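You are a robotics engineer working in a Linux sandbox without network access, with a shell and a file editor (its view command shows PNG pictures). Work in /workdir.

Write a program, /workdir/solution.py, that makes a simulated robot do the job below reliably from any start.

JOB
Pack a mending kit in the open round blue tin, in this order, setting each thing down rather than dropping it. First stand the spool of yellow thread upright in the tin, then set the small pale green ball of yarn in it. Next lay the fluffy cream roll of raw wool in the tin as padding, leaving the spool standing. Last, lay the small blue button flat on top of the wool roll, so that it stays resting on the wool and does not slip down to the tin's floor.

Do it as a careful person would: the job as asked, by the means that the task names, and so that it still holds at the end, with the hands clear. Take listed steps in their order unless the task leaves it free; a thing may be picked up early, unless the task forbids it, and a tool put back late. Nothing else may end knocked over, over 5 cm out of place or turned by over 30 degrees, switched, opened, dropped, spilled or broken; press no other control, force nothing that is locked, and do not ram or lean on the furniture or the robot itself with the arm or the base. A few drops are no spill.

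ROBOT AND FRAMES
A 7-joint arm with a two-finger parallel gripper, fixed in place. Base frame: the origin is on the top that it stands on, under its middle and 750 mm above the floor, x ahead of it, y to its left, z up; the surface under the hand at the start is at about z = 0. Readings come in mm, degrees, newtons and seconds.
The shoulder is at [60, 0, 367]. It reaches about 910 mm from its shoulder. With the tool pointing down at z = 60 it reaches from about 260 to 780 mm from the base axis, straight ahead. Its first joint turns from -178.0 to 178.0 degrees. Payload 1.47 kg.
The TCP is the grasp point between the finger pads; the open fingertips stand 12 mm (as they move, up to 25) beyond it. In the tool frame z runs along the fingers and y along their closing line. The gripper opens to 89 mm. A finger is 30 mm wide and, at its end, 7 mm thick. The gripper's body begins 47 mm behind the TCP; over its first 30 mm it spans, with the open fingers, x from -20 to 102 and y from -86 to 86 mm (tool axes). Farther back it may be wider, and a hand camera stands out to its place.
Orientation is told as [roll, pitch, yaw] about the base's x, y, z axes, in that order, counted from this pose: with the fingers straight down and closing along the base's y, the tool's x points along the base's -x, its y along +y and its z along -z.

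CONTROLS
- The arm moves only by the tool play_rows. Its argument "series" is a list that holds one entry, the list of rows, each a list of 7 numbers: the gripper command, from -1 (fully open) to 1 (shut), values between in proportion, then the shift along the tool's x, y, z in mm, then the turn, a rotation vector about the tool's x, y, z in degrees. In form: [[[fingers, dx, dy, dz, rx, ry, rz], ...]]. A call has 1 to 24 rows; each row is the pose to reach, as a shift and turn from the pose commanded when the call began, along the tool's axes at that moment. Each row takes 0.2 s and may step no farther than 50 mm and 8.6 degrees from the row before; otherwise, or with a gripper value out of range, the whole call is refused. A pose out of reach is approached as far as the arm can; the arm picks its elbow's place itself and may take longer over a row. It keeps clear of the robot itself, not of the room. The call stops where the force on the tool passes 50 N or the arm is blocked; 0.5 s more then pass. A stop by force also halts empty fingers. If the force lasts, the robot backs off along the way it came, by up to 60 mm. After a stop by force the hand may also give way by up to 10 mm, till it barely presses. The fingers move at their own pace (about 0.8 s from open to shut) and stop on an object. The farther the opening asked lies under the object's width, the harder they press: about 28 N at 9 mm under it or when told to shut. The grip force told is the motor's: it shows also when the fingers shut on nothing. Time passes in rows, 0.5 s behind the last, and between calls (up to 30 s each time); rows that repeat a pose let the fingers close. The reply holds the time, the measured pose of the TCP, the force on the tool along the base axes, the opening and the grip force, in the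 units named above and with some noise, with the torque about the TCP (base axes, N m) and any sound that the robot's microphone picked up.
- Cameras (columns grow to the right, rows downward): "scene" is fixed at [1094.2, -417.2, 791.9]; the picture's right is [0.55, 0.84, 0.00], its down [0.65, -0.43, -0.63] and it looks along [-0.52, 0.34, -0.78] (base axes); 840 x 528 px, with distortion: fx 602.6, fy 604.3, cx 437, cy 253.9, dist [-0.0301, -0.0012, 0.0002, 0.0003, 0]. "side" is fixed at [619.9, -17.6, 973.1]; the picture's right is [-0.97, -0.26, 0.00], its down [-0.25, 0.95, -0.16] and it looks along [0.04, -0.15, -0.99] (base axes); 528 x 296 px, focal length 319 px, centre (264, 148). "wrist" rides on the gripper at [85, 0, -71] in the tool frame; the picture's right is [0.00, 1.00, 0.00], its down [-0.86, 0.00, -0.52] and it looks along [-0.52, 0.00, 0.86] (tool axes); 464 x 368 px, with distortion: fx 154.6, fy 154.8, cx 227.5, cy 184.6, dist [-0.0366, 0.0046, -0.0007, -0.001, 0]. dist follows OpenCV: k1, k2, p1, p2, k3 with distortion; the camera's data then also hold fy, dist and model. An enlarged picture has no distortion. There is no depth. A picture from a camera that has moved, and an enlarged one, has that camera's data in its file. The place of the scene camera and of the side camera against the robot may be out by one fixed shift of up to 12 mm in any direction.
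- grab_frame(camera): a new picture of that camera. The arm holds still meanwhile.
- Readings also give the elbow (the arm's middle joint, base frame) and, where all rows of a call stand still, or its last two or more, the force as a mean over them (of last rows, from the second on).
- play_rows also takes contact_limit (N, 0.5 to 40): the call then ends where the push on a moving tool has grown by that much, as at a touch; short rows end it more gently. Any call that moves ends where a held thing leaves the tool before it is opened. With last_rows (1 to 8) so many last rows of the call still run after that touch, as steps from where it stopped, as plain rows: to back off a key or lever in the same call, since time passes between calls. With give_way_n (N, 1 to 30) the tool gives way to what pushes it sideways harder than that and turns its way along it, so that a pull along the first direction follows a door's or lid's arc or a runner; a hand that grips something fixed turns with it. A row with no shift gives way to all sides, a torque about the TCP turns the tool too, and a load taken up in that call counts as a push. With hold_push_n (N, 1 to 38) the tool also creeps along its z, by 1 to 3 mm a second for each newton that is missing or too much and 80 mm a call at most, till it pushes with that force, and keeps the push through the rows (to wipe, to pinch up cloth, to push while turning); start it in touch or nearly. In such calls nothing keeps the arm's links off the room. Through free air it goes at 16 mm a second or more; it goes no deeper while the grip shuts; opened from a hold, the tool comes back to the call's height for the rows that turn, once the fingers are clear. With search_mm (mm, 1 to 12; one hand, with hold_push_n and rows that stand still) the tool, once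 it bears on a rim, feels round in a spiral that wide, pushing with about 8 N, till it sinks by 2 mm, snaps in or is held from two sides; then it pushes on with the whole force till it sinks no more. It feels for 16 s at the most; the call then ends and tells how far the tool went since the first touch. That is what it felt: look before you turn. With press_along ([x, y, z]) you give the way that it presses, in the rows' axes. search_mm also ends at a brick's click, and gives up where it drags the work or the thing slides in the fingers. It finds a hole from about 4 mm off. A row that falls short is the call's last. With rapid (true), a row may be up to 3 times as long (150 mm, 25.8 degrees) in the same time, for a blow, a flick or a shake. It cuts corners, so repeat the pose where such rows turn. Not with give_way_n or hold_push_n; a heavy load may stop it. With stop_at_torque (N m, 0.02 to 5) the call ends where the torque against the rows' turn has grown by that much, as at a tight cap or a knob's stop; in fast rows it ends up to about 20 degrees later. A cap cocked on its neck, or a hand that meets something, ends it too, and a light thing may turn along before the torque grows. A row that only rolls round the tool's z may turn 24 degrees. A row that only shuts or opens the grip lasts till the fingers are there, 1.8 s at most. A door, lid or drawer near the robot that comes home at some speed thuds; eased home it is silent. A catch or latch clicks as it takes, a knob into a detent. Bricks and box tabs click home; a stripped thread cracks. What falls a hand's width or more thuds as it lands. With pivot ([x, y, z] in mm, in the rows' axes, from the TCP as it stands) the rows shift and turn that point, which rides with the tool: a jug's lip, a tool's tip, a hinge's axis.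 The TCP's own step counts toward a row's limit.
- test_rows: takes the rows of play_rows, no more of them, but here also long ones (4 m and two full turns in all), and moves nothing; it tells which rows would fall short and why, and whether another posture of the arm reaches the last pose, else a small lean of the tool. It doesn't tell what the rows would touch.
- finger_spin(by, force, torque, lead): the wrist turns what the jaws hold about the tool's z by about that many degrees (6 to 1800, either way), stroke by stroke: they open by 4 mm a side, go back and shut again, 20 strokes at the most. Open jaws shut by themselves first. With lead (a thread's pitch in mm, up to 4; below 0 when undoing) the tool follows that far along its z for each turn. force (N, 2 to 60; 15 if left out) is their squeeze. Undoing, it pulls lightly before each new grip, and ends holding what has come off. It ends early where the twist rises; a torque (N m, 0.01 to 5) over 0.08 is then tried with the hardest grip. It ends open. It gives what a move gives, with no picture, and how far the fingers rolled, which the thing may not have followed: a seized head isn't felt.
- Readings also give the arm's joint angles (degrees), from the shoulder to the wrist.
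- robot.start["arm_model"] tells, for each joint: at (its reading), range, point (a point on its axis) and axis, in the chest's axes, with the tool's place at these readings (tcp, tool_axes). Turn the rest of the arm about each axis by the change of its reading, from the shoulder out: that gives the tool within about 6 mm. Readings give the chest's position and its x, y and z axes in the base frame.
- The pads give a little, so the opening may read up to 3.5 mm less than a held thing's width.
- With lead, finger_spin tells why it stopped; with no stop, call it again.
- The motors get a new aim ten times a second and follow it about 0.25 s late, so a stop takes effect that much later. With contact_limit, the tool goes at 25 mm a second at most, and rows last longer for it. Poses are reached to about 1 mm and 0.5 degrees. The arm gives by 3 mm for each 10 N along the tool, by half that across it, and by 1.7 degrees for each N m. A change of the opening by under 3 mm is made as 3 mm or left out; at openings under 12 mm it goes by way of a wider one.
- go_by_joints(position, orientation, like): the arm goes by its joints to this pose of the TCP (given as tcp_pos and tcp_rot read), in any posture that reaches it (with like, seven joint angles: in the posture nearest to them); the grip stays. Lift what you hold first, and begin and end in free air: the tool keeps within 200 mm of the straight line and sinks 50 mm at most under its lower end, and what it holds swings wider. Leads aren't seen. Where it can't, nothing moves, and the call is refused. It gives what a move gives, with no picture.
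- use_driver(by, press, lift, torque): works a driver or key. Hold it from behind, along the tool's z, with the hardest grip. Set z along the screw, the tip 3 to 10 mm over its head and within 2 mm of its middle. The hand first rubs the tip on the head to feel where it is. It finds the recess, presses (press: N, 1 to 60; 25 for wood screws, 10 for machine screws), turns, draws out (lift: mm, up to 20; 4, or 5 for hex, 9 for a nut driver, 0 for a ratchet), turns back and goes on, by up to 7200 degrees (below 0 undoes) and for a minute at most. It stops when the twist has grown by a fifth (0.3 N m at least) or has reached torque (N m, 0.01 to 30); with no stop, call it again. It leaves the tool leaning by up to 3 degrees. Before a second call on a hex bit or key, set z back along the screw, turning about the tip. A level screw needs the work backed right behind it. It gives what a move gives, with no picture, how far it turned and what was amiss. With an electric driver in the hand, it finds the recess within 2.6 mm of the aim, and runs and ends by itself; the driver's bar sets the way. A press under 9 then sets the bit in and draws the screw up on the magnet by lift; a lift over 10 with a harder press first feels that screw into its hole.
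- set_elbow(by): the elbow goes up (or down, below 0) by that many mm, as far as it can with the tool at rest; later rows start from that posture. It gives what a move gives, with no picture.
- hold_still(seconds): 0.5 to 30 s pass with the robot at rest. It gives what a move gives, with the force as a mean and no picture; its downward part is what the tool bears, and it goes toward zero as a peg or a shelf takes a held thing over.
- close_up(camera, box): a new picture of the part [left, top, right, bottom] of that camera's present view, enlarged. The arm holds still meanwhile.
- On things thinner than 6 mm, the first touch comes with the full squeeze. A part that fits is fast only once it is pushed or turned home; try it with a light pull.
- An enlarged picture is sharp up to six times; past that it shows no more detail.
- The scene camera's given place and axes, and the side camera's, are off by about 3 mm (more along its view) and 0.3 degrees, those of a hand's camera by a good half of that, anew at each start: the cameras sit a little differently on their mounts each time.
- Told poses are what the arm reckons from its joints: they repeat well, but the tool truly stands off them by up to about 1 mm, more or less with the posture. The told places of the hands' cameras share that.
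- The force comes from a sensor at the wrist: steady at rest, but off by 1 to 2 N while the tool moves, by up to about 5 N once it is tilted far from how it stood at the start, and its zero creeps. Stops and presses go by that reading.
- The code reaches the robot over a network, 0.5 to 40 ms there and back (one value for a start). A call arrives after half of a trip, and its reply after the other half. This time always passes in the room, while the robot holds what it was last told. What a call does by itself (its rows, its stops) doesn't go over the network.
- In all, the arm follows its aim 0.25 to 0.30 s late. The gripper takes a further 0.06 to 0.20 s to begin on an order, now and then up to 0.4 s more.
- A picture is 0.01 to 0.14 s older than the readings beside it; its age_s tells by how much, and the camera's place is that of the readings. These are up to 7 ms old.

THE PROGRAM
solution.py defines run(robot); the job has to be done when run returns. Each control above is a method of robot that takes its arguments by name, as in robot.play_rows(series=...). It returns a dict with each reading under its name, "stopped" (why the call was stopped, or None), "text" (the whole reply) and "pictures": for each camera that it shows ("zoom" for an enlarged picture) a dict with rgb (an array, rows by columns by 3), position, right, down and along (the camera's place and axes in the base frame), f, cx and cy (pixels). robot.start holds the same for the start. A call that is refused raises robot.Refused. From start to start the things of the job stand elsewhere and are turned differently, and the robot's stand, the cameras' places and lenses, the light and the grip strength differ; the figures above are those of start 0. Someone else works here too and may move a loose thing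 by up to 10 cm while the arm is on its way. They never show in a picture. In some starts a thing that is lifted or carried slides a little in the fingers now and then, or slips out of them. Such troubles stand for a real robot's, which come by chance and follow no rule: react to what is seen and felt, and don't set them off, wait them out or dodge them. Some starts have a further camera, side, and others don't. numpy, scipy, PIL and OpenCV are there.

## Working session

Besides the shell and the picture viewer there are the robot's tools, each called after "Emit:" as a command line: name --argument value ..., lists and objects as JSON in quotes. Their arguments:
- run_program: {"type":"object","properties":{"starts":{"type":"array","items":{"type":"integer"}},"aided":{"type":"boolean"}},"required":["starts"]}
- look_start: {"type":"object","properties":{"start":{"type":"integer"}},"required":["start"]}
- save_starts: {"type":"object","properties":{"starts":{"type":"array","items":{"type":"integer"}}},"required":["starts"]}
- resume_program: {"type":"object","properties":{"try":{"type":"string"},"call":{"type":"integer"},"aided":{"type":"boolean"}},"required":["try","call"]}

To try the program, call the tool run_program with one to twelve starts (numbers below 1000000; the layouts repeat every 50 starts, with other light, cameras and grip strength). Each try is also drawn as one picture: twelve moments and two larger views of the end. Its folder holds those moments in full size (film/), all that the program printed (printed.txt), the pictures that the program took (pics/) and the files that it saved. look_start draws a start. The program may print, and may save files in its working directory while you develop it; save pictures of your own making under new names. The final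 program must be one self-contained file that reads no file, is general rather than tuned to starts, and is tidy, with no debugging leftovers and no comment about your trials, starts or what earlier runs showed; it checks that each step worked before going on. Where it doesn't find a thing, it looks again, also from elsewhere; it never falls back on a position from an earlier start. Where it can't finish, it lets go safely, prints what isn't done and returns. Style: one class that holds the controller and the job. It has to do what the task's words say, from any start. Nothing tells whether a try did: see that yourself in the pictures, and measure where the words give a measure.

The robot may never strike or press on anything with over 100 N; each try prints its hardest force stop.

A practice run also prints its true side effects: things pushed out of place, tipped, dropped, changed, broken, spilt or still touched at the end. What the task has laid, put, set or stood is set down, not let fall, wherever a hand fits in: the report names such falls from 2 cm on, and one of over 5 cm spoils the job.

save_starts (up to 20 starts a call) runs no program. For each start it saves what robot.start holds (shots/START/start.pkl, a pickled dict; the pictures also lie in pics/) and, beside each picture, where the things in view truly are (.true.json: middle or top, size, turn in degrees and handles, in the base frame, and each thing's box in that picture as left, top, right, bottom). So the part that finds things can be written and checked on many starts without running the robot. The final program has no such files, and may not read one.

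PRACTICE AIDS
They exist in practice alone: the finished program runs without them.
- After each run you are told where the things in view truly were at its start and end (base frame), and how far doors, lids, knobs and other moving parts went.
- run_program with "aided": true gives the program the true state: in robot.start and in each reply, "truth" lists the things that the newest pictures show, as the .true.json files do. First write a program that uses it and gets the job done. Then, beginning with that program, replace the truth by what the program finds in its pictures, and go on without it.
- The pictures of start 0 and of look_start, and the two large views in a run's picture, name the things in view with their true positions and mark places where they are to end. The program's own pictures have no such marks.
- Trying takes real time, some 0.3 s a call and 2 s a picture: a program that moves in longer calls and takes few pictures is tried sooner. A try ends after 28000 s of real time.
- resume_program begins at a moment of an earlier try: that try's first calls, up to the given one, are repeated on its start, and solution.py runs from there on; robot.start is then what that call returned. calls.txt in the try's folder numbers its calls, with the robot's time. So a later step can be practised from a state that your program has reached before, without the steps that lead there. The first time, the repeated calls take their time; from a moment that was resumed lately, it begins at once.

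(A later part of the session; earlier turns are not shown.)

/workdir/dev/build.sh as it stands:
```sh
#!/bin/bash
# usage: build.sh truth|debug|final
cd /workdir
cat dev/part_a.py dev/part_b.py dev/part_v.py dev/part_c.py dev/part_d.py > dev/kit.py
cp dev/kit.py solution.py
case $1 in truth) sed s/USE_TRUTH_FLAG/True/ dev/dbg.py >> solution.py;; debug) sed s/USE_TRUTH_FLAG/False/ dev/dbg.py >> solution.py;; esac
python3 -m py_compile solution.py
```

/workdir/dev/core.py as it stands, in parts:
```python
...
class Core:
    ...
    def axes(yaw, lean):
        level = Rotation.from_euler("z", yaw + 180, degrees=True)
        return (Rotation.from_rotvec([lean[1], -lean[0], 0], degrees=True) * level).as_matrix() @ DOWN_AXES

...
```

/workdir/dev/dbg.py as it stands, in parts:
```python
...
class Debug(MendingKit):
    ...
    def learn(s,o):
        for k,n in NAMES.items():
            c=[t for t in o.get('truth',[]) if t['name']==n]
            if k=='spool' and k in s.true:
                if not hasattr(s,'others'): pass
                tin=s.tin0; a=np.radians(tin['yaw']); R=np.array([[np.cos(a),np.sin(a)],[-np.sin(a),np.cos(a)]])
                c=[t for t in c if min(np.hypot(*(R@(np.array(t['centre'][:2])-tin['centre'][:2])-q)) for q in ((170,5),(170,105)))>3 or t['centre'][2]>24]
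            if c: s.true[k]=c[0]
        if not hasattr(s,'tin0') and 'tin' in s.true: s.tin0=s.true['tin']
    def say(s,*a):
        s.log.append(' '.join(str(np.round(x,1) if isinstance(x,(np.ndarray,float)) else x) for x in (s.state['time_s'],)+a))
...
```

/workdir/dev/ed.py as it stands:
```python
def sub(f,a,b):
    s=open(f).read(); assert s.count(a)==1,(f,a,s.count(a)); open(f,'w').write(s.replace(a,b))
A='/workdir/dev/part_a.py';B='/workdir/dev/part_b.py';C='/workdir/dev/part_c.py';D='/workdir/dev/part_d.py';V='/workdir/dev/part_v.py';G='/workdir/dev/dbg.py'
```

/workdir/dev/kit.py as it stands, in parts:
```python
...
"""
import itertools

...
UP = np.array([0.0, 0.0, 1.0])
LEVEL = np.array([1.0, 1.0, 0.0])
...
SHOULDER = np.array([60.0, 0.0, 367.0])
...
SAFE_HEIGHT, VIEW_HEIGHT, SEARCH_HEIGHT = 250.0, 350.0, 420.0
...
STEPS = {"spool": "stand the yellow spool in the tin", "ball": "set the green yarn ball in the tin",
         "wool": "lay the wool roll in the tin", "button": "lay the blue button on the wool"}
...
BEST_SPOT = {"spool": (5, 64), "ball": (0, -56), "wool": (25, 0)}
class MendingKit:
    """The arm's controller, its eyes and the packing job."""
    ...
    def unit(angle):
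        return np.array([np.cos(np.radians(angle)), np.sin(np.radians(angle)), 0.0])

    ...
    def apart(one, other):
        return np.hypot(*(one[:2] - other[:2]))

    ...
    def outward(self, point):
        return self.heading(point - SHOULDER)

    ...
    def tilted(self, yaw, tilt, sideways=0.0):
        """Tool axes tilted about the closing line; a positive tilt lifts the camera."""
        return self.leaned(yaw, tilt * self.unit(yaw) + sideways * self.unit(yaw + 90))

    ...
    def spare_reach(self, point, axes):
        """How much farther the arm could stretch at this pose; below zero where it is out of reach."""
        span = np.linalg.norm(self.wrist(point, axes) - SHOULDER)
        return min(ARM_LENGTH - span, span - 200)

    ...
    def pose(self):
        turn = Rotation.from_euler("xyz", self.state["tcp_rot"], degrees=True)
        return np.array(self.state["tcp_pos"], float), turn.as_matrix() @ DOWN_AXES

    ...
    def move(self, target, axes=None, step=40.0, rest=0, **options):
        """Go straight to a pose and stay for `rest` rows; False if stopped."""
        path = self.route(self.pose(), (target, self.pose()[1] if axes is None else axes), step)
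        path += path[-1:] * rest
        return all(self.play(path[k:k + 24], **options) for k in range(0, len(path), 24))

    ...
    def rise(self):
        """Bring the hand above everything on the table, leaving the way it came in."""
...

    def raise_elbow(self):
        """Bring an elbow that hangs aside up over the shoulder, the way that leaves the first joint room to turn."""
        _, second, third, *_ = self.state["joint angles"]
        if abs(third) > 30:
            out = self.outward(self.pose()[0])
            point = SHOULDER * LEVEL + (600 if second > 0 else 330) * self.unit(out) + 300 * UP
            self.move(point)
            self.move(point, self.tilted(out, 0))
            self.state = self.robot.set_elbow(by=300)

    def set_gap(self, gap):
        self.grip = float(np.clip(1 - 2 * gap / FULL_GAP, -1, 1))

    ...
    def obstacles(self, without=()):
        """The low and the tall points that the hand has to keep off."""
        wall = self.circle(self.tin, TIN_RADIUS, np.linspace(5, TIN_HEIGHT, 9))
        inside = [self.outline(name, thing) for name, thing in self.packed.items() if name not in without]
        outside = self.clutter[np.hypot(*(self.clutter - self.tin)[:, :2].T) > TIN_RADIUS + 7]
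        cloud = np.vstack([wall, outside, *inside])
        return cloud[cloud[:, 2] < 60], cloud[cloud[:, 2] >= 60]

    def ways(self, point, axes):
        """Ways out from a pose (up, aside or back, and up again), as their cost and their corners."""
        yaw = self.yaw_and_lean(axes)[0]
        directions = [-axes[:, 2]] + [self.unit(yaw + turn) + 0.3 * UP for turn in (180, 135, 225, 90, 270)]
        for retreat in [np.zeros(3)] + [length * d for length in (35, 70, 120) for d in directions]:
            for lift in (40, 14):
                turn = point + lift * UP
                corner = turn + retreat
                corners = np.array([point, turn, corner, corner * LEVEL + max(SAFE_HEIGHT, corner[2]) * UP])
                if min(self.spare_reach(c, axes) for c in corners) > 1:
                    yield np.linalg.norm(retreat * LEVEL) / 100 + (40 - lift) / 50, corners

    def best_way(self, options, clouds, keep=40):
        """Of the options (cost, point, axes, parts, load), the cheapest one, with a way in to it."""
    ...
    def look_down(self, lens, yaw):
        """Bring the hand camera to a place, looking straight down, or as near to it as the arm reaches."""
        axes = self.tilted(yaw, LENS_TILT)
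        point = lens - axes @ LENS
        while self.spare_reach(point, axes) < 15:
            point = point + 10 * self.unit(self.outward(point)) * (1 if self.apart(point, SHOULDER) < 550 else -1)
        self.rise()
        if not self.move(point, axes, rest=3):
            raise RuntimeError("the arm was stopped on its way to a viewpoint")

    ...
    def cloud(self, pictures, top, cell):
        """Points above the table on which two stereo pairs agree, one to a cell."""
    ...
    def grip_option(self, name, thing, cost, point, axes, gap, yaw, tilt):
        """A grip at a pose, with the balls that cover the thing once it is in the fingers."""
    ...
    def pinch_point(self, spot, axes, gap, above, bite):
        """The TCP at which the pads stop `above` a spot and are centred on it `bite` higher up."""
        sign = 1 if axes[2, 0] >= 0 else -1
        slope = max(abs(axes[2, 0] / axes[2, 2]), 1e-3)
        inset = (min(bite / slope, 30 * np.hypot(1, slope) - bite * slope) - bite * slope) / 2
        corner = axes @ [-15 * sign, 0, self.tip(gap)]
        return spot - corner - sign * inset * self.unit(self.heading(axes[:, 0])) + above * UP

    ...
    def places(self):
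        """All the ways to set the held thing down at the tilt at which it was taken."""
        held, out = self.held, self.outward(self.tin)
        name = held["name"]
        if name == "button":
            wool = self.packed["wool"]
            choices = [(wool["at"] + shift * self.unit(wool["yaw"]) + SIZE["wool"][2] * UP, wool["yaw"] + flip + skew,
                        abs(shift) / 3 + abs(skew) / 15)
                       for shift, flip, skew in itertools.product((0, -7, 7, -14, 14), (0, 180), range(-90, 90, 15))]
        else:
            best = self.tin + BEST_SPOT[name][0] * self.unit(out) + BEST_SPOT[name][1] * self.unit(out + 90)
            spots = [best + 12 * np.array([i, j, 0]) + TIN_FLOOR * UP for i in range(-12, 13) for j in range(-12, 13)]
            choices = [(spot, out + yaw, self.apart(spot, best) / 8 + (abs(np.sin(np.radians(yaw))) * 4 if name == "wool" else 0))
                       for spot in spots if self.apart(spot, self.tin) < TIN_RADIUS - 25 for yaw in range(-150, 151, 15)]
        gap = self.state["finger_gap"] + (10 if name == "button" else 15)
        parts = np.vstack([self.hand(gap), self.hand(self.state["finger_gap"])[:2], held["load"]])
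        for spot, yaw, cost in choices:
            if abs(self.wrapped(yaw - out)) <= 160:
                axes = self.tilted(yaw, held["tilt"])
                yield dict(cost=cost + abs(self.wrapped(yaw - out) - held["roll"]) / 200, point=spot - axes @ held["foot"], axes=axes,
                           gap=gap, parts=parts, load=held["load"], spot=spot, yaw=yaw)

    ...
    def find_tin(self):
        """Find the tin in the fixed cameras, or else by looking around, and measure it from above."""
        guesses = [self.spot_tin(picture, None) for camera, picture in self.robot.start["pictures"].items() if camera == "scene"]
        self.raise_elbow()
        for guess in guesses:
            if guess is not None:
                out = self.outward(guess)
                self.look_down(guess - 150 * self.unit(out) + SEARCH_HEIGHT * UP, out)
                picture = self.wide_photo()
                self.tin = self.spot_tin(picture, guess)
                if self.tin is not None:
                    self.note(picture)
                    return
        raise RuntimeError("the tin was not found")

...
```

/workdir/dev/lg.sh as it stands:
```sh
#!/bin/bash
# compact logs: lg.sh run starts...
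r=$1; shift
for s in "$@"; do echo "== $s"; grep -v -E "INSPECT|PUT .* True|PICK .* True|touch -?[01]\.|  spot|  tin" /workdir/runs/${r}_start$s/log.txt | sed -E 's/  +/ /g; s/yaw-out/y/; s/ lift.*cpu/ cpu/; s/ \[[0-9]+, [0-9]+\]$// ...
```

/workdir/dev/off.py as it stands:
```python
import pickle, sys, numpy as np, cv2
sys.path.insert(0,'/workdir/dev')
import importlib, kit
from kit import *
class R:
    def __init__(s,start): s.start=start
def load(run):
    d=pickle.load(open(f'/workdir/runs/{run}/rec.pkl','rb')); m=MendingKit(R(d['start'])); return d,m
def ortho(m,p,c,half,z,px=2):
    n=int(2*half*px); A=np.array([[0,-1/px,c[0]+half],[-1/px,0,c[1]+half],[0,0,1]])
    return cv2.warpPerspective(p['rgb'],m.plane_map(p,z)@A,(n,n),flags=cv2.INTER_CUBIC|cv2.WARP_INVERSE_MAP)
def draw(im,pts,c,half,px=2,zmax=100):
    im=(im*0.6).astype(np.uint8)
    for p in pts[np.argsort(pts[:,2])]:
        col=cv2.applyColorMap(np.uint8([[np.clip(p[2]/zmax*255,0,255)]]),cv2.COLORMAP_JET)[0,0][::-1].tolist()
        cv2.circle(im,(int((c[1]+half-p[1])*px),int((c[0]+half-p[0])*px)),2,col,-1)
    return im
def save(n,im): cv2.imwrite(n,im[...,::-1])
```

Emit:
run_program --starts '[0,6,13,36,27,33]' --aided true

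```text
start 0: the program ran to its end; ended at 111 s after 107 calls; force stops 0; side effects: none; picture: runs/014_start0/film.png
truly, at the start (base frame, mm): thread spool middle [876.0, -224.0, 22.0], turned -80.0 degrees; bobbin tin middle [672.0, -63.0, 43.0], turned -45.0 degrees; small green yarn ball middle [722.0, 196.0, 14.0]; roll of raw wool middle [741.0, -359.0, 11.0], turned -116.0 degrees; button middle [825.0, -149.0, 2.0], turned -158.0 degrees; sanding block middle [502.0, -92.0, 15.0], turned -41.0 degrees; warp thread middle [426.0, 175.0, 23.0]; warp thread middle [424.0, 179.0, 23.0]; warp thread middle [421.0, 184.0, 23.0]; warp thread middle [418.0, 189.0, 23.0]; warp thread middle [415.0, 194.0, 23.0]; warp thread middle [413.0, 198.0, 23.0]; warp thread middle [410.0, 203.0, 23.0]; warp thread middle [407.0, 207.0, 23.0]; warp thread middle [404.0, 212.0, 23.0]; warp thread middle [401.0, 216.0, 23.0]
truly, at the end (base frame, mm): thread spool middle [909.0, -214.0, 22.0], turned -83.0 degrees; bobbin tin middle [672.0, -63.0, 43.0], turned -45.0 degrees; small green yarn ball middle [722.0, 196.0, 14.0]; roll of raw wool middle [741.0, -359.0, 11.0], turned -116.0 degrees; button middle [825.0, -149.0, 2.0], turned -158.0 degrees; thread spool middle [796.0, -180.0, 22.0], turned -45.0 degrees; waxing sponge middle [608.0, -197.0, 14.0]; thread spool middle [866.0, -109.0, 22.0], turned 35.0 degrees; drum carder crank middle [971.0, -348.0, 106.0], turned to 0.0 degrees (shut 0.0, open 360.0); thick straw skein middle [832.0, 63.0, 27.0]; licker-in roller middle [894.0, -418.0, 79.0], turned to 0.0 degrees (shut 0.0, open 360.0); sanding block middle [502.0, -92.0, 15.0], turned -41.0 degrees; grey and orange skein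 middle [907.0, 11.0, 17.0]; wide shed stick middle [481.0, -205.0, 4.0], turned -45.0 degrees; small red skein middle [815.0, 90.0, 8.0]; white skein middle [717.0, 127.0, 19.0]
truly, parts that move: drum carder crank turns from 0 (shut) to 360 (open) degrees: 0 at the start, 0 to 0 on the way, 0 at the end; licker-in roller turns from 0 (shut) to 360 (open) degrees: 0 at the start, 0 to 0 on the way, 0 at the end
Not done: stand the yellow spool in the tin
Not done: set the green yarn ball in the tin
Not done: lay the wool roll in the tin
Not done: lay the blue button on the wool

start 6: the program ran to its end; ended at 233 s after 141 calls; force stops 0; side effects: none; picture: runs/014_start6/film.png
truly, at the start (base frame, mm): thread spool middle [663.0, 487.0, 22.0], turned 97.0 degrees; bobbin tin middle [420.0, 430.0, 43.0], turned 0.0 degrees; small green yarn ball middle [272.0, 649.0, 14.0]; roll of raw wool middle [598.0, 300.0, 11.0], turned 74.0 degrees; button middle [679.0, 426.0, 2.0], turned 167.0 degrees; wide shed stick middle [385.0, 195.0, 4.0], turned 0.0 degrees; waxing sponge middle [470.0, 290.0, 14.0]; sanding block middle [320.0, 290.0, 15.0], turned 4.0 degrees; thread spool middle [590.0, 435.0, 22.0], turned 0.0 degrees
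truly, at the end (base frame, mm): thread spool middle [375.0, 475.0, 26.0], turned -121.0 degrees; bobbin tin middle [420.0, 430.0, 43.0], turned 0.0 degrees; small green yarn ball middle [463.0, 395.0, 18.0]; roll of raw wool middle [436.0, 449.0, 15.0], turned 51.0 degrees; button middle [427.0, 438.0, 27.0], turned -80.0 degrees; sanding block middle [320.0, 290.0, 15.0], turned 4.0 degrees; wide shed stick middle [385.0, 195.0, 4.0], turned 0.0 degrees; waxing sponge middle [470.0, 290.0, 14.0]; warp thread middle [78.0, 425.0, 23.0]; warp thread middle [73.0, 426.0, 23.0]; warp thread middle [67.0, 428.0, 23.0]; warp thread middle [63.0, 429.0, 23.0]; white skein middle [318.0, 597.0, 19.0]; warp thread middle [57.0, 430.0, 23.0]; warp thread middle [52.0, 432.0, 23.0]; thread spool middle [590.0, 435.0, 22.0], turned 0.0 degrees
truly, parts that move: drum carder crank turns from 0 (shut) to 360 (open) degrees: 0 at the start, 0 to 0 on the way, 0 at the end; licker-in roller turns from 0 (shut) to 360 (open) degrees: 0 at the start, 0 to 0 on the way, 0 at the end

start 13: the program ran to its end; ended at 268 s after 170 calls; force stops 0; side effects: none; picture: runs/014_start13/film.png
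truly, at the start (base frame, mm): thread spool middle [618.0, 485.0, 22.0], turned 40.0 degrees; bobbin tin middle [420.0, 430.0, 43.0], turned 0.0 degrees; small green yarn ball middle [272.0, 649.0, 14.0]; roll of raw wool middle [659.0, 243.0, 11.0], turned -13.0 degrees; button middle [672.0, 448.0, 2.0], turned 49.0 degrees; sanding block middle [320.0, 290.0, 15.0], turned 4.0 degrees; white skein middle [318.0, 597.0, 19.0]; warp thread middle [78.0, 425.0, 23.0]; warp thread middle [73.0, 426.0, 23.0]; warp thread middle [67.0, 428.0, 23.0]; waxing sponge middle [470.0, 290.0, 14.0]; warp thread middle [63.0, 429.0, 23.0]; warp thread middle [57.0, 430.0, 23.0]; thick straw skein middle [444.0, 633.0, 27.0]; warp thread middle [52.0, 432.0, 23.0]; warp thread middle [46.0, 433.0, 23.0]
truly, at the end (base frame, mm): thread spool middle [383.0, 480.0, 26.0], turned 164.0 degrees; bobbin tin middle [420.0, 431.0, 43.0], turned 0.0 degrees; small green yarn ball middle [450.0, 406.0, 18.0]; roll of raw wool middle [447.0, 462.0, 15.0], turned 50.0 degrees; button middle [439.0, 451.0, 27.0], turned 34.0 degrees; sanding block middle [320.0, 290.0, 15.0], turned 4.0 degrees; wide shed stick middle [385.0, 195.0, 4.0], turned 0.0 degrees; waxing sponge middle [470.0, 290.0, 14.0]; warp thread middle [78.0, 425.0, 23.0]; warp thread middle [73.0, 426.0, 23.0]; warp thread middle [67.0, 428.0, 23.0]; warp thread middle [63.0, 429.0, 23.0]; white skein middle [318.0, 597.0, 19.0]; warp thread middle [57.0, 430.0, 23.0]; warp thread middle [52.0, 432.0, 23.0]; thread spool middle [590.0, 435.0, 22.0], turned 0.0 degrees
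truly, parts that move: drum carder crank turns from 0 (shut) to 360 (open) degrees: 0 at the start, 0 to 0 on the way, 0 at the end; licker-in roller turns from 0 (shut) to 360 (open) degrees: 0 at the start, 0 to 0 on the way, 0 at the end

start 36: the program ran to its end; ended at 191 s after 111 calls; force stops 0; side effects: wool roll is still touched; picture: runs/014_start36/film.png
truly, at the start (base frame, mm): thread spool middle [678.0, 460.0, 22.0], turned 7.0 degrees; bobbin tin middle [420.0, 430.0, 43.0], turned 0.0 degrees; small green yarn ball middle [272.0, 649.0, 14.0]; roll of raw wool middle [678.0, 393.0, 11.0], turned 30.0 degrees; button middle [413.0, 288.0, 2.0], turned -167.0 degrees; waxing sponge middle [470.0, 290.0, 14.0]; wide shed stick middle [385.0, 195.0, 4.0], turned 0.0 degrees; sanding block middle [320.0, 290.0, 15.0], turned 4.0 degrees; thread spool middle [590.0, 435.0, 22.0], turned 0.0 degrees; thread spool middle [590.0, 535.0, 22.0], turned 80.0 degrees; licker-in roller middle [828.0, 336.0, 79.0], turned to 0.0 degrees (shut 0.0, open 360.0); drum carder crank middle [833.0, 440.0, 106.0], turned to 0.0 degrees (shut 0.0, open 360.0); white skein middle [318.0, 597.0, 19.0]; thick straw skein middle [444.0, 633.0, 27.0]
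truly, at the end (base frame, mm): thread spool middle [386.0, 474.0, 26.0], turned 89.0 degrees; bobbin tin middle [420.0, 430.0, 43.0], turned 0.0 degrees; small green yarn ball middle [449.0, 406.0, 18.0]; roll of raw wool middle [657.0, 382.0, 231.0], turned 30.0 degrees; button middle [413.0, 288.0, 2.0], turned -167.0 degrees; thread spool middle [590.0, 435.0, 22.0], turned 0.0 degrees; drum carder crank middle [833.0, 440.0, 106.0], turned to 0.0 degrees (shut 0.0, open 360.0); licker-in roller middle [828.0, 336.0, 79.0], turned to 0.0 degrees (shut 0.0, open 360.0); thread spool middle [590.0, 535.0, 22.0], turned 80.0 degrees; waxing sponge middle [470.0, 290.0, 14.0]; grey and orange skein middle [534.0, 649.0, 17.0]; thick straw skein middle [444.0, 633.0, 27.0]; wide shed stick middle [385.0, 195.0, 4.0], turned 0.0 degrees; sanding block middle [320.0, 290.0, 15.0], turned 4.0 degrees; small red skein middle [413.0, 639.0, 8.0]; blue needle dish middle [830.0, 690.0, 13.0], turned 0.0 degrees
truly, parts that move: licker-in roller turns from 0 (shut) to 360 (open) degrees: 0 at the start, 0 to 0 on the way, 0 at the end; drum carder crank turns from 0 (shut) to 360 (open) degrees: 0 at the start, 0 to 0 on the way, 0 at the end
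Stopped: there is no room for the wool in the tin
Not done: lay the wool roll in the tin
Not done: lay the blue button on the wool

start 27: the program ran to its end; ended at 246 s after 158 calls; force stops 0; side effects: none; picture: runs/014_start27/film.png
truly, at the start (base frame, mm): thread spool middle [618.0, 485.0, 22.0], turned 40.0 degrees; bobbin tin middle [420.0, 430.0, 43.0], turned 0.0 degrees; small green yarn ball middle [272.0, 649.0, 14.0]; roll of raw wool middle [648.0, 270.0, 11.0], turned 39.0 degrees; button middle [679.0, 380.0, 2.0], turned -66.0 degrees; sanding block middle [320.0, 290.0, 15.0], turned 4.0 degrees; white skein middle [318.0, 597.0, 19.0]; warp thread middle [78.0, 425.0, 23.0]; warp thread middle [73.0, 426.0, 23.0]; warp thread middle [67.0, 428.0, 23.0]; warp thread middle [63.0, 429.0, 23.0]; warp thread middle [57.0, 430.0, 23.0]; warp thread middle [52.0, 432.0, 23.0]; warp thread middle [46.0, 433.0, 23.0]; warp thread middle [42.0, 434.0, 23.0]; warp thread middle [36.0, 436.0, 23.0]
truly, at the end (base frame, mm): thread spool middle [386.0, 476.0, 26.0], turned 140.0 degrees; bobbin tin middle [420.0, 431.0, 43.0], turned 0.0 degrees; small green yarn ball middle [463.0, 395.0, 18.0]; roll of raw wool middle [448.0, 462.0, 15.0], turned 50.0 degrees; button middle [440.0, 451.0, 27.0], turned -77.0 degrees; sanding block middle [320.0, 290.0, 15.0], turned 4.0 degrees; wide shed stick middle [385.0, 195.0, 4.0], turned 0.0 degrees; waxing sponge middle [470.0, 290.0, 14.0]; warp thread middle [78.0, 425.0, 23.0]; warp thread middle [73.0, 426.0, 23.0]; warp thread middle [67.0, 428.0, 23.0]; warp thread middle [63.0, 429.0, 23.0]; white skein middle [318.0, 597.0, 19.0]; warp thread middle [57.0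, 430.0, 23.0]; warp thread middle [52.0, 432.0, 23.0]; thread spool middle [590.0, 435.0, 22.0], turned 0.0 degrees
truly, parts that move: drum carder crank turns from 0 (shut) to 360 (open) degrees: 0 at the start, 0 to 0 on the way, 0 at the end; licker-in roller turns from 0 (shut) to 360 (open) degrees: 0 at the start, 0 to 0 on the way, 0 at the end

start 33: the program ran to its end; ended at 224 s after 138 calls; force stops 0; side effects: none; picture: runs/014_start33/film.png
truly, at the start (base frame, mm): thread spool middle [773.0, 454.0, 22.0], turned -142.0 degrees; bobbin tin middle [520.0, 430.0, 43.0], turned 0.0 degrees; small green yarn ball middle [372.0, 649.0, 14.0]; roll of raw wool middle [706.0, 188.0, 11.0], turned 69.0 degrees; button middle [760.0, 384.0, 2.0], turned 5.0 degrees; warp thread middle [178.0, 425.0, 23.0]; warp thread middle [173.0, 426.0, 23.0]; warp thread middle [167.0, 428.0, 23.0]; warp thread middle [163.0, 429.0, 23.0]; warp thread middle [157.0, 430.0, 23.0]; warp thread middle [152.0, 432.0, 23.0]; warp thread middle [146.0, 433.0, 23.0]; warp thread middle [142.0, 434.0, 23.0]; warp thread middle [136.0, 436.0, 23.0]; warp thread middle [131.0, 437.0, 23.0]; warp thread middle [125.0, 435.0, 23.0]
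truly, at the end (base frame, mm): thread spool middle [493.0, 492.0, 26.0], turned -76.0 degrees; bobbin tin middle [520.0, 430.0, 43.0], turned 0.0 degrees; small green yarn ball middle [561.0, 388.0, 18.0]; roll of raw wool middle [539.0, 447.0, 15.0], turned 43.0 degrees; button middle [538.0, 447.0, 27.0], turned 27.0 degrees; sanding block middle [420.0, 290.0, 15.0], turned 4.0 degrees; wide shed stick middle [485.0, 195.0, 4.0], turned 0.0 degrees; waxing sponge middle [570.0, 290.0, 14.0]; warp thread middle [178.0, 425.0, 23.0]; warp thread middle [173.0, 426.0, 23.0]; warp thread middle [167.0, 428.0, 23.0]; warp thread middle [163.0, 429.0, 23.0]; warp thread middle [157.0, 430.0, 23.0]; warp thread middle [152.0, 432.0, 23.0]; warp thread middle [146.0, 433.0, 23.0]; white skein middle [418.0, 597.0, 19.0]
truly, parts that move: drum carder crank turns from 0 (shut) to 360 (open) degrees: 0 at the start, 0 to 0 on the way, 0 at the end; licker-in roller turns from 0 (shut) to 360 (open) degrees: 0 at the start, 0 to 0 on the way, 0 at the end
```

```bash
cd /workdir && N=12 dev/lg.sh 014 0 6 13 36 27 33; grep -v touch_down runs/014_start6/joints.txt | awk -F'[][]' '{split($2,j,", "); if (j[3]>45||j[3]<-45) print}' | head -12
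```

```text
== 0
17.4 way spool y 160 lean 45 gap 44 cost 10.8 total 17.8 least 8.9 spare 4 [ 865.6 -216.6 43.8] cpu 2.0
45.0 STOP [865.7, -218, 57.2] [0.6, -0.1, 0.4] the force on the tool changed by as much a
45.0 PICK spool False gap 44.1 ([909, -214, 22], -83, 0)
59.3 NO WAY
59.3 PICK spool False gap 44.1 ([909, -214, 22], -83, 0)
65.7 NO WAY
65.7 PICK spool False gap 44.1 ([909, -214, 22], -83, 0)
72.3 NO WAY
72.3 PICK spool False gap 44.1 ([909, -214, 22], -83, 0)
78.7 NO WAY
78.7 PICK spool False gap 44.1 ([909, -214, 22], -83, 0)
85.9 NO WAY
== 6
31.7 way spool y 84 lean 28 gap 42 cost 0.7 total 1.8 least 7.8 spare 146 [378.1 471.6 46.8] cpu 1.1
70.2 way ball y 48 lean 24 gap 46 cost 1.4 total 17.8 least -0.9 spare 91 [275.2 643.5 31.8] cpu 7.1
176.4 way button y -128 lean 33 gap 34 cost 5.5 total 9.7 least 9.0 spare 27 [678.9 424.4 29.1] cpu 2.6
201.3 way button y -30 lean 33 gap 32 cost 7.2 total 7.2 least 15.8 spare 17 [428.2 438.9 54.1] cpu 0.3
== 13
20.2 PICK spool False gap 43.5 ([679, 496, 22], 43, 0)
29.9 way spool y -40 lean 32 gap 44 cost 2.3 total 3.3 least 14.7 spare 9 [673.5 496.1 42.3] cpu 2.1
42.4 STOP [661.8, 508.7, 62.1] [-0.6, -0.2, 1.2] the force on the tool changed by as much a
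42.4 PICK spool False gap 44.0 ([684, 493, 22], 43, 0)
52.0 way spool y -32 lean 42 gap 44 cost 3.8 total 4.7 least 8.4 spare 31 [678.4 492.4 41.3] cpu 2.1
109.2 way ball y 48 lean 0 gap 46 cost 0.2 total 16.1 least -0.8 spare 34 [272. 649. 27.9] cpu 4.3
177.1 way wool y 0 lean 16 gap 54 cost 2.3 total 6.3 least 4.1 spare 177 [444.7 457.2 33.2] cpu 9.4
216.9 way button y 120 lean 33 gap 34 cost 5.4 total 22.6 least 2.6 spare 6 [670.5 448.7 29.1] cpu 2.2
240.8 way button y 90 lean 33 gap 32 cost 10.8 total 22.9 least 6.4 spare 110 [437.2 452.2 54.1] cpu 0.4
== 36
12.6 way spool y 128 lean 42 gap 44 cost 8.5 total 10.4 least 10.6 spare 22 [672.6 461.5 41.3] cpu 5.6
41.3 PICK spool False gap 0.0 ([662, 550, 22], 6, 0)
108.6 way ball y 72 lean 0 gap 46 cost 0.4 total 16.7 least -0.9 spare 34 [272. 649. 27.9] cpu 4.6
163.2 way wool y -3 lean 42 gap 59 cost 5.2 total 5.4 least 11.2 spare 116 [660.8 383.1 29.8] cpu 1.6
178.2 way wool y 0 lean 42 gap 54 cost 4.3 total 30.9 least -0.3 spare 220 [447.3 458. 33.8] cpu 8.3
== 27
61.6 way ball y 64 lean 12 gap 46 cost 0.6 total 7.7 least 2.5 spare 55 [274.5 646.6 30.5] cpu 4.7
132.9 way wool y 0 lean 8 gap 54 cost 2.2 total 2.8 least 7.0 spare 147 [446.5 459.4 31.8] cpu 2.5
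182.1 PICK button False gap 0.0 ([662, 451, 2], -61, 0)
194.7 way button y 120 lean 33 gap 34 cost 5.4 total 8.8 least 9.7 spare 12 [660.5 451.6 29.1] cpu 1.9
218.2 way button y 90 lean 33 gap 32 cost 10.8 total 20.8 least 7.1 spare 111 [437.7 451.3 54.1] cpu 0.3
== 33
12.5 way spool y -160 lean 45 gap 44 cost 12.8 total 13.6 least 13.8 spare 10 [761.8 439.4 46.7] cpu 1.9
39.1 way spool y -109 lean 45 gap 42 cost 2.4 total 8.8 least 6.6 spare 92 [500.6 475.9 50.7] cpu 4.5
78.3 way ball y 64 lean 18 gap 46 cost 1.0 total 18.8 least -1.3 spare 26 [375.5 644.6 31.3] cpu 4.1
151.3 way wool y -0 lean 0 gap 54 cost 0.3 total 0.9 least 7.8 spare 62 [538.3 447.1 30. ] cpu 1.7
1.0 [74, -39, -47, 145, -30, 67, -134] [370, 114, 300] move/raise_elbow/find_tin
67.2 [22, 10, 46, 137, -34, 6, 26] [226, 510, 245] move/look_down/study
68.6 [14, 11, 50, 137, -29, 6, 18] [256, 500, 245] move/map_clutter/study
70.2 [4, 3, 65, 145, -14, 3, 11] [216, 480, 245] move/map_clutter/study
81.4 [26, 51, 58, 86, -30, 48, -37] [275, 644, 250] move/pick/pick
94.0 [32, 68, 47, 85, -39, 32, -38] [275, 644, 71] move/<genexpr>/follow
94.8 [32, 67, 46, 86, -39, 32, -37] [276, 643, 72] move/<genexpr>/follow
96.3 [28, 59, 52, 88, -34, 39, -37] [275, 644, 161] move/follow/carry
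```

```bash
cd /workdir/dev && python3 - <<'EOF'
from ed import *
s=open(A).read(); i=s.index('    def raise_elbow'); j=s.index('    def set_gap')
s=s[:i]+'''    def unwind(self):
        """Undo a twisted posture, which would cost the arm its reach, where the upper arm stands upright."""
        if abs(self.state["joint angles"][2]) > 55:
            out = self.outward(self.pose()[0])
            self.move(SHOULDER * LEVEL + 440 * self.unit(out) + 290 * UP, self.tilted(out, 0))
            self.state = self.robot.set_elbow(by=300)
            with contextlib.suppress(self.robot.Refused):
                self.state = self.robot.go_by_joints(position=self.state["tcp_pos"], orientation=self.state["tcp_rot"],
                                                     like=[out, 0, 0, 125, 0, 55, 0])

'''+s[j:]
s=s.replace('import itertools','import contextlib\nimport itertools')
open(A,'w').write(s)
sub(D,'        self.raise_elbow()\n','')
sub(B,'''        self.rise()
''','''        self.rise()
        self.unwind()
''')
sub(A,'''        for retreat in [np.zeros(3)] + [length * d for length in (35, 70, 120) for d in directions]:
            for lift in (40, 14):
                turn = point + lift * UP
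                corner = turn + retreat
                corners = np.array([point, turn, corner, corner * LEVEL + max(SAFE_HEIGHT, corner[2]) * UP])
                if min(self.spare_reach(c, axes) for c in corners) > 1:
                    yield np.linalg.norm(retreat * LEVEL) / 100 + (40 - lift) / 50, corners
''','''        for length in (0, 35, 70, 120):
            for lift, direction in legs if length else legs[:1]:
                turn = point + lift * UP
                corner = turn + length * direction
                corners = np.array([point, turn, corner, corner * LEVEL + max(SAFE_HEIGHT, corner[2]) * UP])
                if min(self.spare_reach(c, axes) for c in corners) > 1:
                    yield self.apart(corner, point) / 100 + (40 - lift) / 50, corners
''')
sub(A,'''        directions = [-axes[:, 2]] + [self.unit(yaw + turn) + 0.3 * UP for turn in (180, 135, 225, 90, 270)]
''','''        legs = [(40, -axes[:, 2]), (14, -axes[:, 2])] + [(40, self.unit(yaw + a) + 0.3 * UP) for a in (180, 135, 225, 90, 270)]
''')
sub(A,'''        cloud = np.vstack([wall, outside, *inside])
        return cloud[cloud[:, 2] < 60], cloud[cloud[:, 2] >= 60]''','''        return np.vstack([wall, outside[outside[:, 2] < 60], *inside]), outside[outside[:, 2] >= 60]''')
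sub(C,'(10 if name == "button" else 15)','(10 if name == "button" else 13)')
sub(G,'''            if c: s.true[k]=c[0]
''','''            if c and k in s.true and not (s.held and s.held['name']==k) and np.linalg.norm(np.subtract(c[0]['centre'],s.true[k]['centre']))>3: s.say('MOVED',k,s.true[k]['centre'],c[0]['centre'],c[0].get('tilt'),'tcp',s.state['tcp_pos'])
            if c: s.true[k]=c[0]
''')
EOF
./build.sh truth; cat > t4.py <<'EOF'
from off import *
import kit,sys,time,itertools
st=pickle.load(open('/workdir/shots/1/start.pkl','rb'))
def chain(best,tin,tilts,skew=0,verbose=False):
    kit.BEST_SPOT.update(best); m=MendingKit(R(st)); m.tin=np.array(tin,float); res=[]
    for name,tilt in zip(STEPS,tilts):
        key=(str(best),tuple(tin),tuple(tilts[:len(res)+1]),skew if len(res)>1 else 0)
        if key not in cache:
            th=dict(at=np.array([500.,0,0]),yaw=-skew if name=='wool' else 0,lying=False); axes=m.tilted(0,tilt)
            pt={'spool':th['at']+41*UP-axes@[7*np.clip(tilt/30,-1,1),0,11],'ball':m.pinch_point(th['at'],axes,25,3,11),'wool':m.pinch_point(th['at'],axes,39,2,9),'button':m.pinch_point(th['at'],axes,22,0,1.4)}[name]
            m.held=m.grip_option(name,th,0,pt,axes,40,0,tilt); m.state=dict(st,finger_gap={'spool':27.6,'ball':24,'wool':46 if skew else 39,'button':22}[name])
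            w=m.best_way(m.places(),m.obstacles(['wool'] if name=='button' else []),keep=15)
            cache[key]=(w['spot'],w['yaw'],w['least'],w['total']) if w else None
        c=cache[key]
        if c is None: res.append(None); break
        m.packed[name]=dict(at=c[0],yaw=c[1],lying=False); o=m.outward(m.tin); q=c[0]-m.tin
        res.append((round(q@m.unit(o)),round(q@m.unit(o+90)),round(c[2])))
    return res
cache={}
best=eval(sys.argv[1])
for tilts,skew in [((28,0,0,0),0),((28,0,42,-33),20),((-42,0,42,45),0),((-45,18,42,-33),20),((48,32,16,-33),0),((0,0,42,32),20),((0,24,0,-33),0)]:
    t=time.time(); print(tilts,skew,chain(best,(470,430,0),tilts,skew),round(time.time()-t),flush=True)
EOF
(python3 t4.py '{"spool": (5, 64), "ball": (0, -56), "wool": (25, 0)}' > o1.txt &  python3 t4.py '{"spool": (34, 52), "ball": (-24, 54), "wool": (18, -14)}' > o2.txt; wait); cat o1.txt o2.txt
```

```text
(28, 0, 0, 0) 0 [(5, 64, 11), (-8, -47, 9), (25, 0, 9), (25, 0, 16)] 2
(28, 0, 42, -33) 20 [(5, 64, 11), (-8, -47, 9), (50, -9, 8), (57, -9, 7)] 5
(-42, 0, 42, 45) 0 [(5, 64, 8), (-8, -47, 9), (50, -9, 8), (50, -9, 18)] 7
(-45, 18, 42, -33) 20 [(5, 64, 9), (0, -56, 12), (50, -9, 8), (57, -9, 7)] 10
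(48, 32, 16, -33) 0 [(5, 64, 10), (0, -56, 13), (25, 0, 9), (25, 0, 8)] 3
(0, 0, 42, 32) 20 [(5, 64, 8), (-8, -47, 9), (50, -9, 8), (50, -9, 16)] 8
(0, 24, 0, -33) 0 [(5, 64, 8), (0, -56, 14), (25, 0, 10), (25, 0, 8)] 1
(28, 0, 0, 0) 0 [(34, 52, 13), (-24, 37, 10), (18, -14, 11), (18, -14, 20)] 2
(28, 0, 42, -33) 20 [(34, 52, 13), (-24, 37, 10), (35, -31, 9), (41, -35, 8)] 3
(-42, 0, 42, 45) 0 [(26, 61, 9), (-24, 37, 7), (43, -23, 10), (43, -23, 16)] 5
(-45, 18, 42, -33) 20 [(34, 52, 7), (-24, 54, 8), (35, -31, 9), (41, -35, 8)] 6
(48, 32, 16, -33) 0 [(34, 52, 10), (-24, 54, 8), (18, -14, 14), (18, -14, 8)] 3
(0, 0, 42, 32) 20 [(34, 52, 11), (-24, 37, 10), (35, -31, 9), (35, -31, 20)] 5
(0, 24, 0, -33) 0 [(34, 52, 11), (-24, 54, 8), (18, -14, 11), (18, -14, 8)] 2
```

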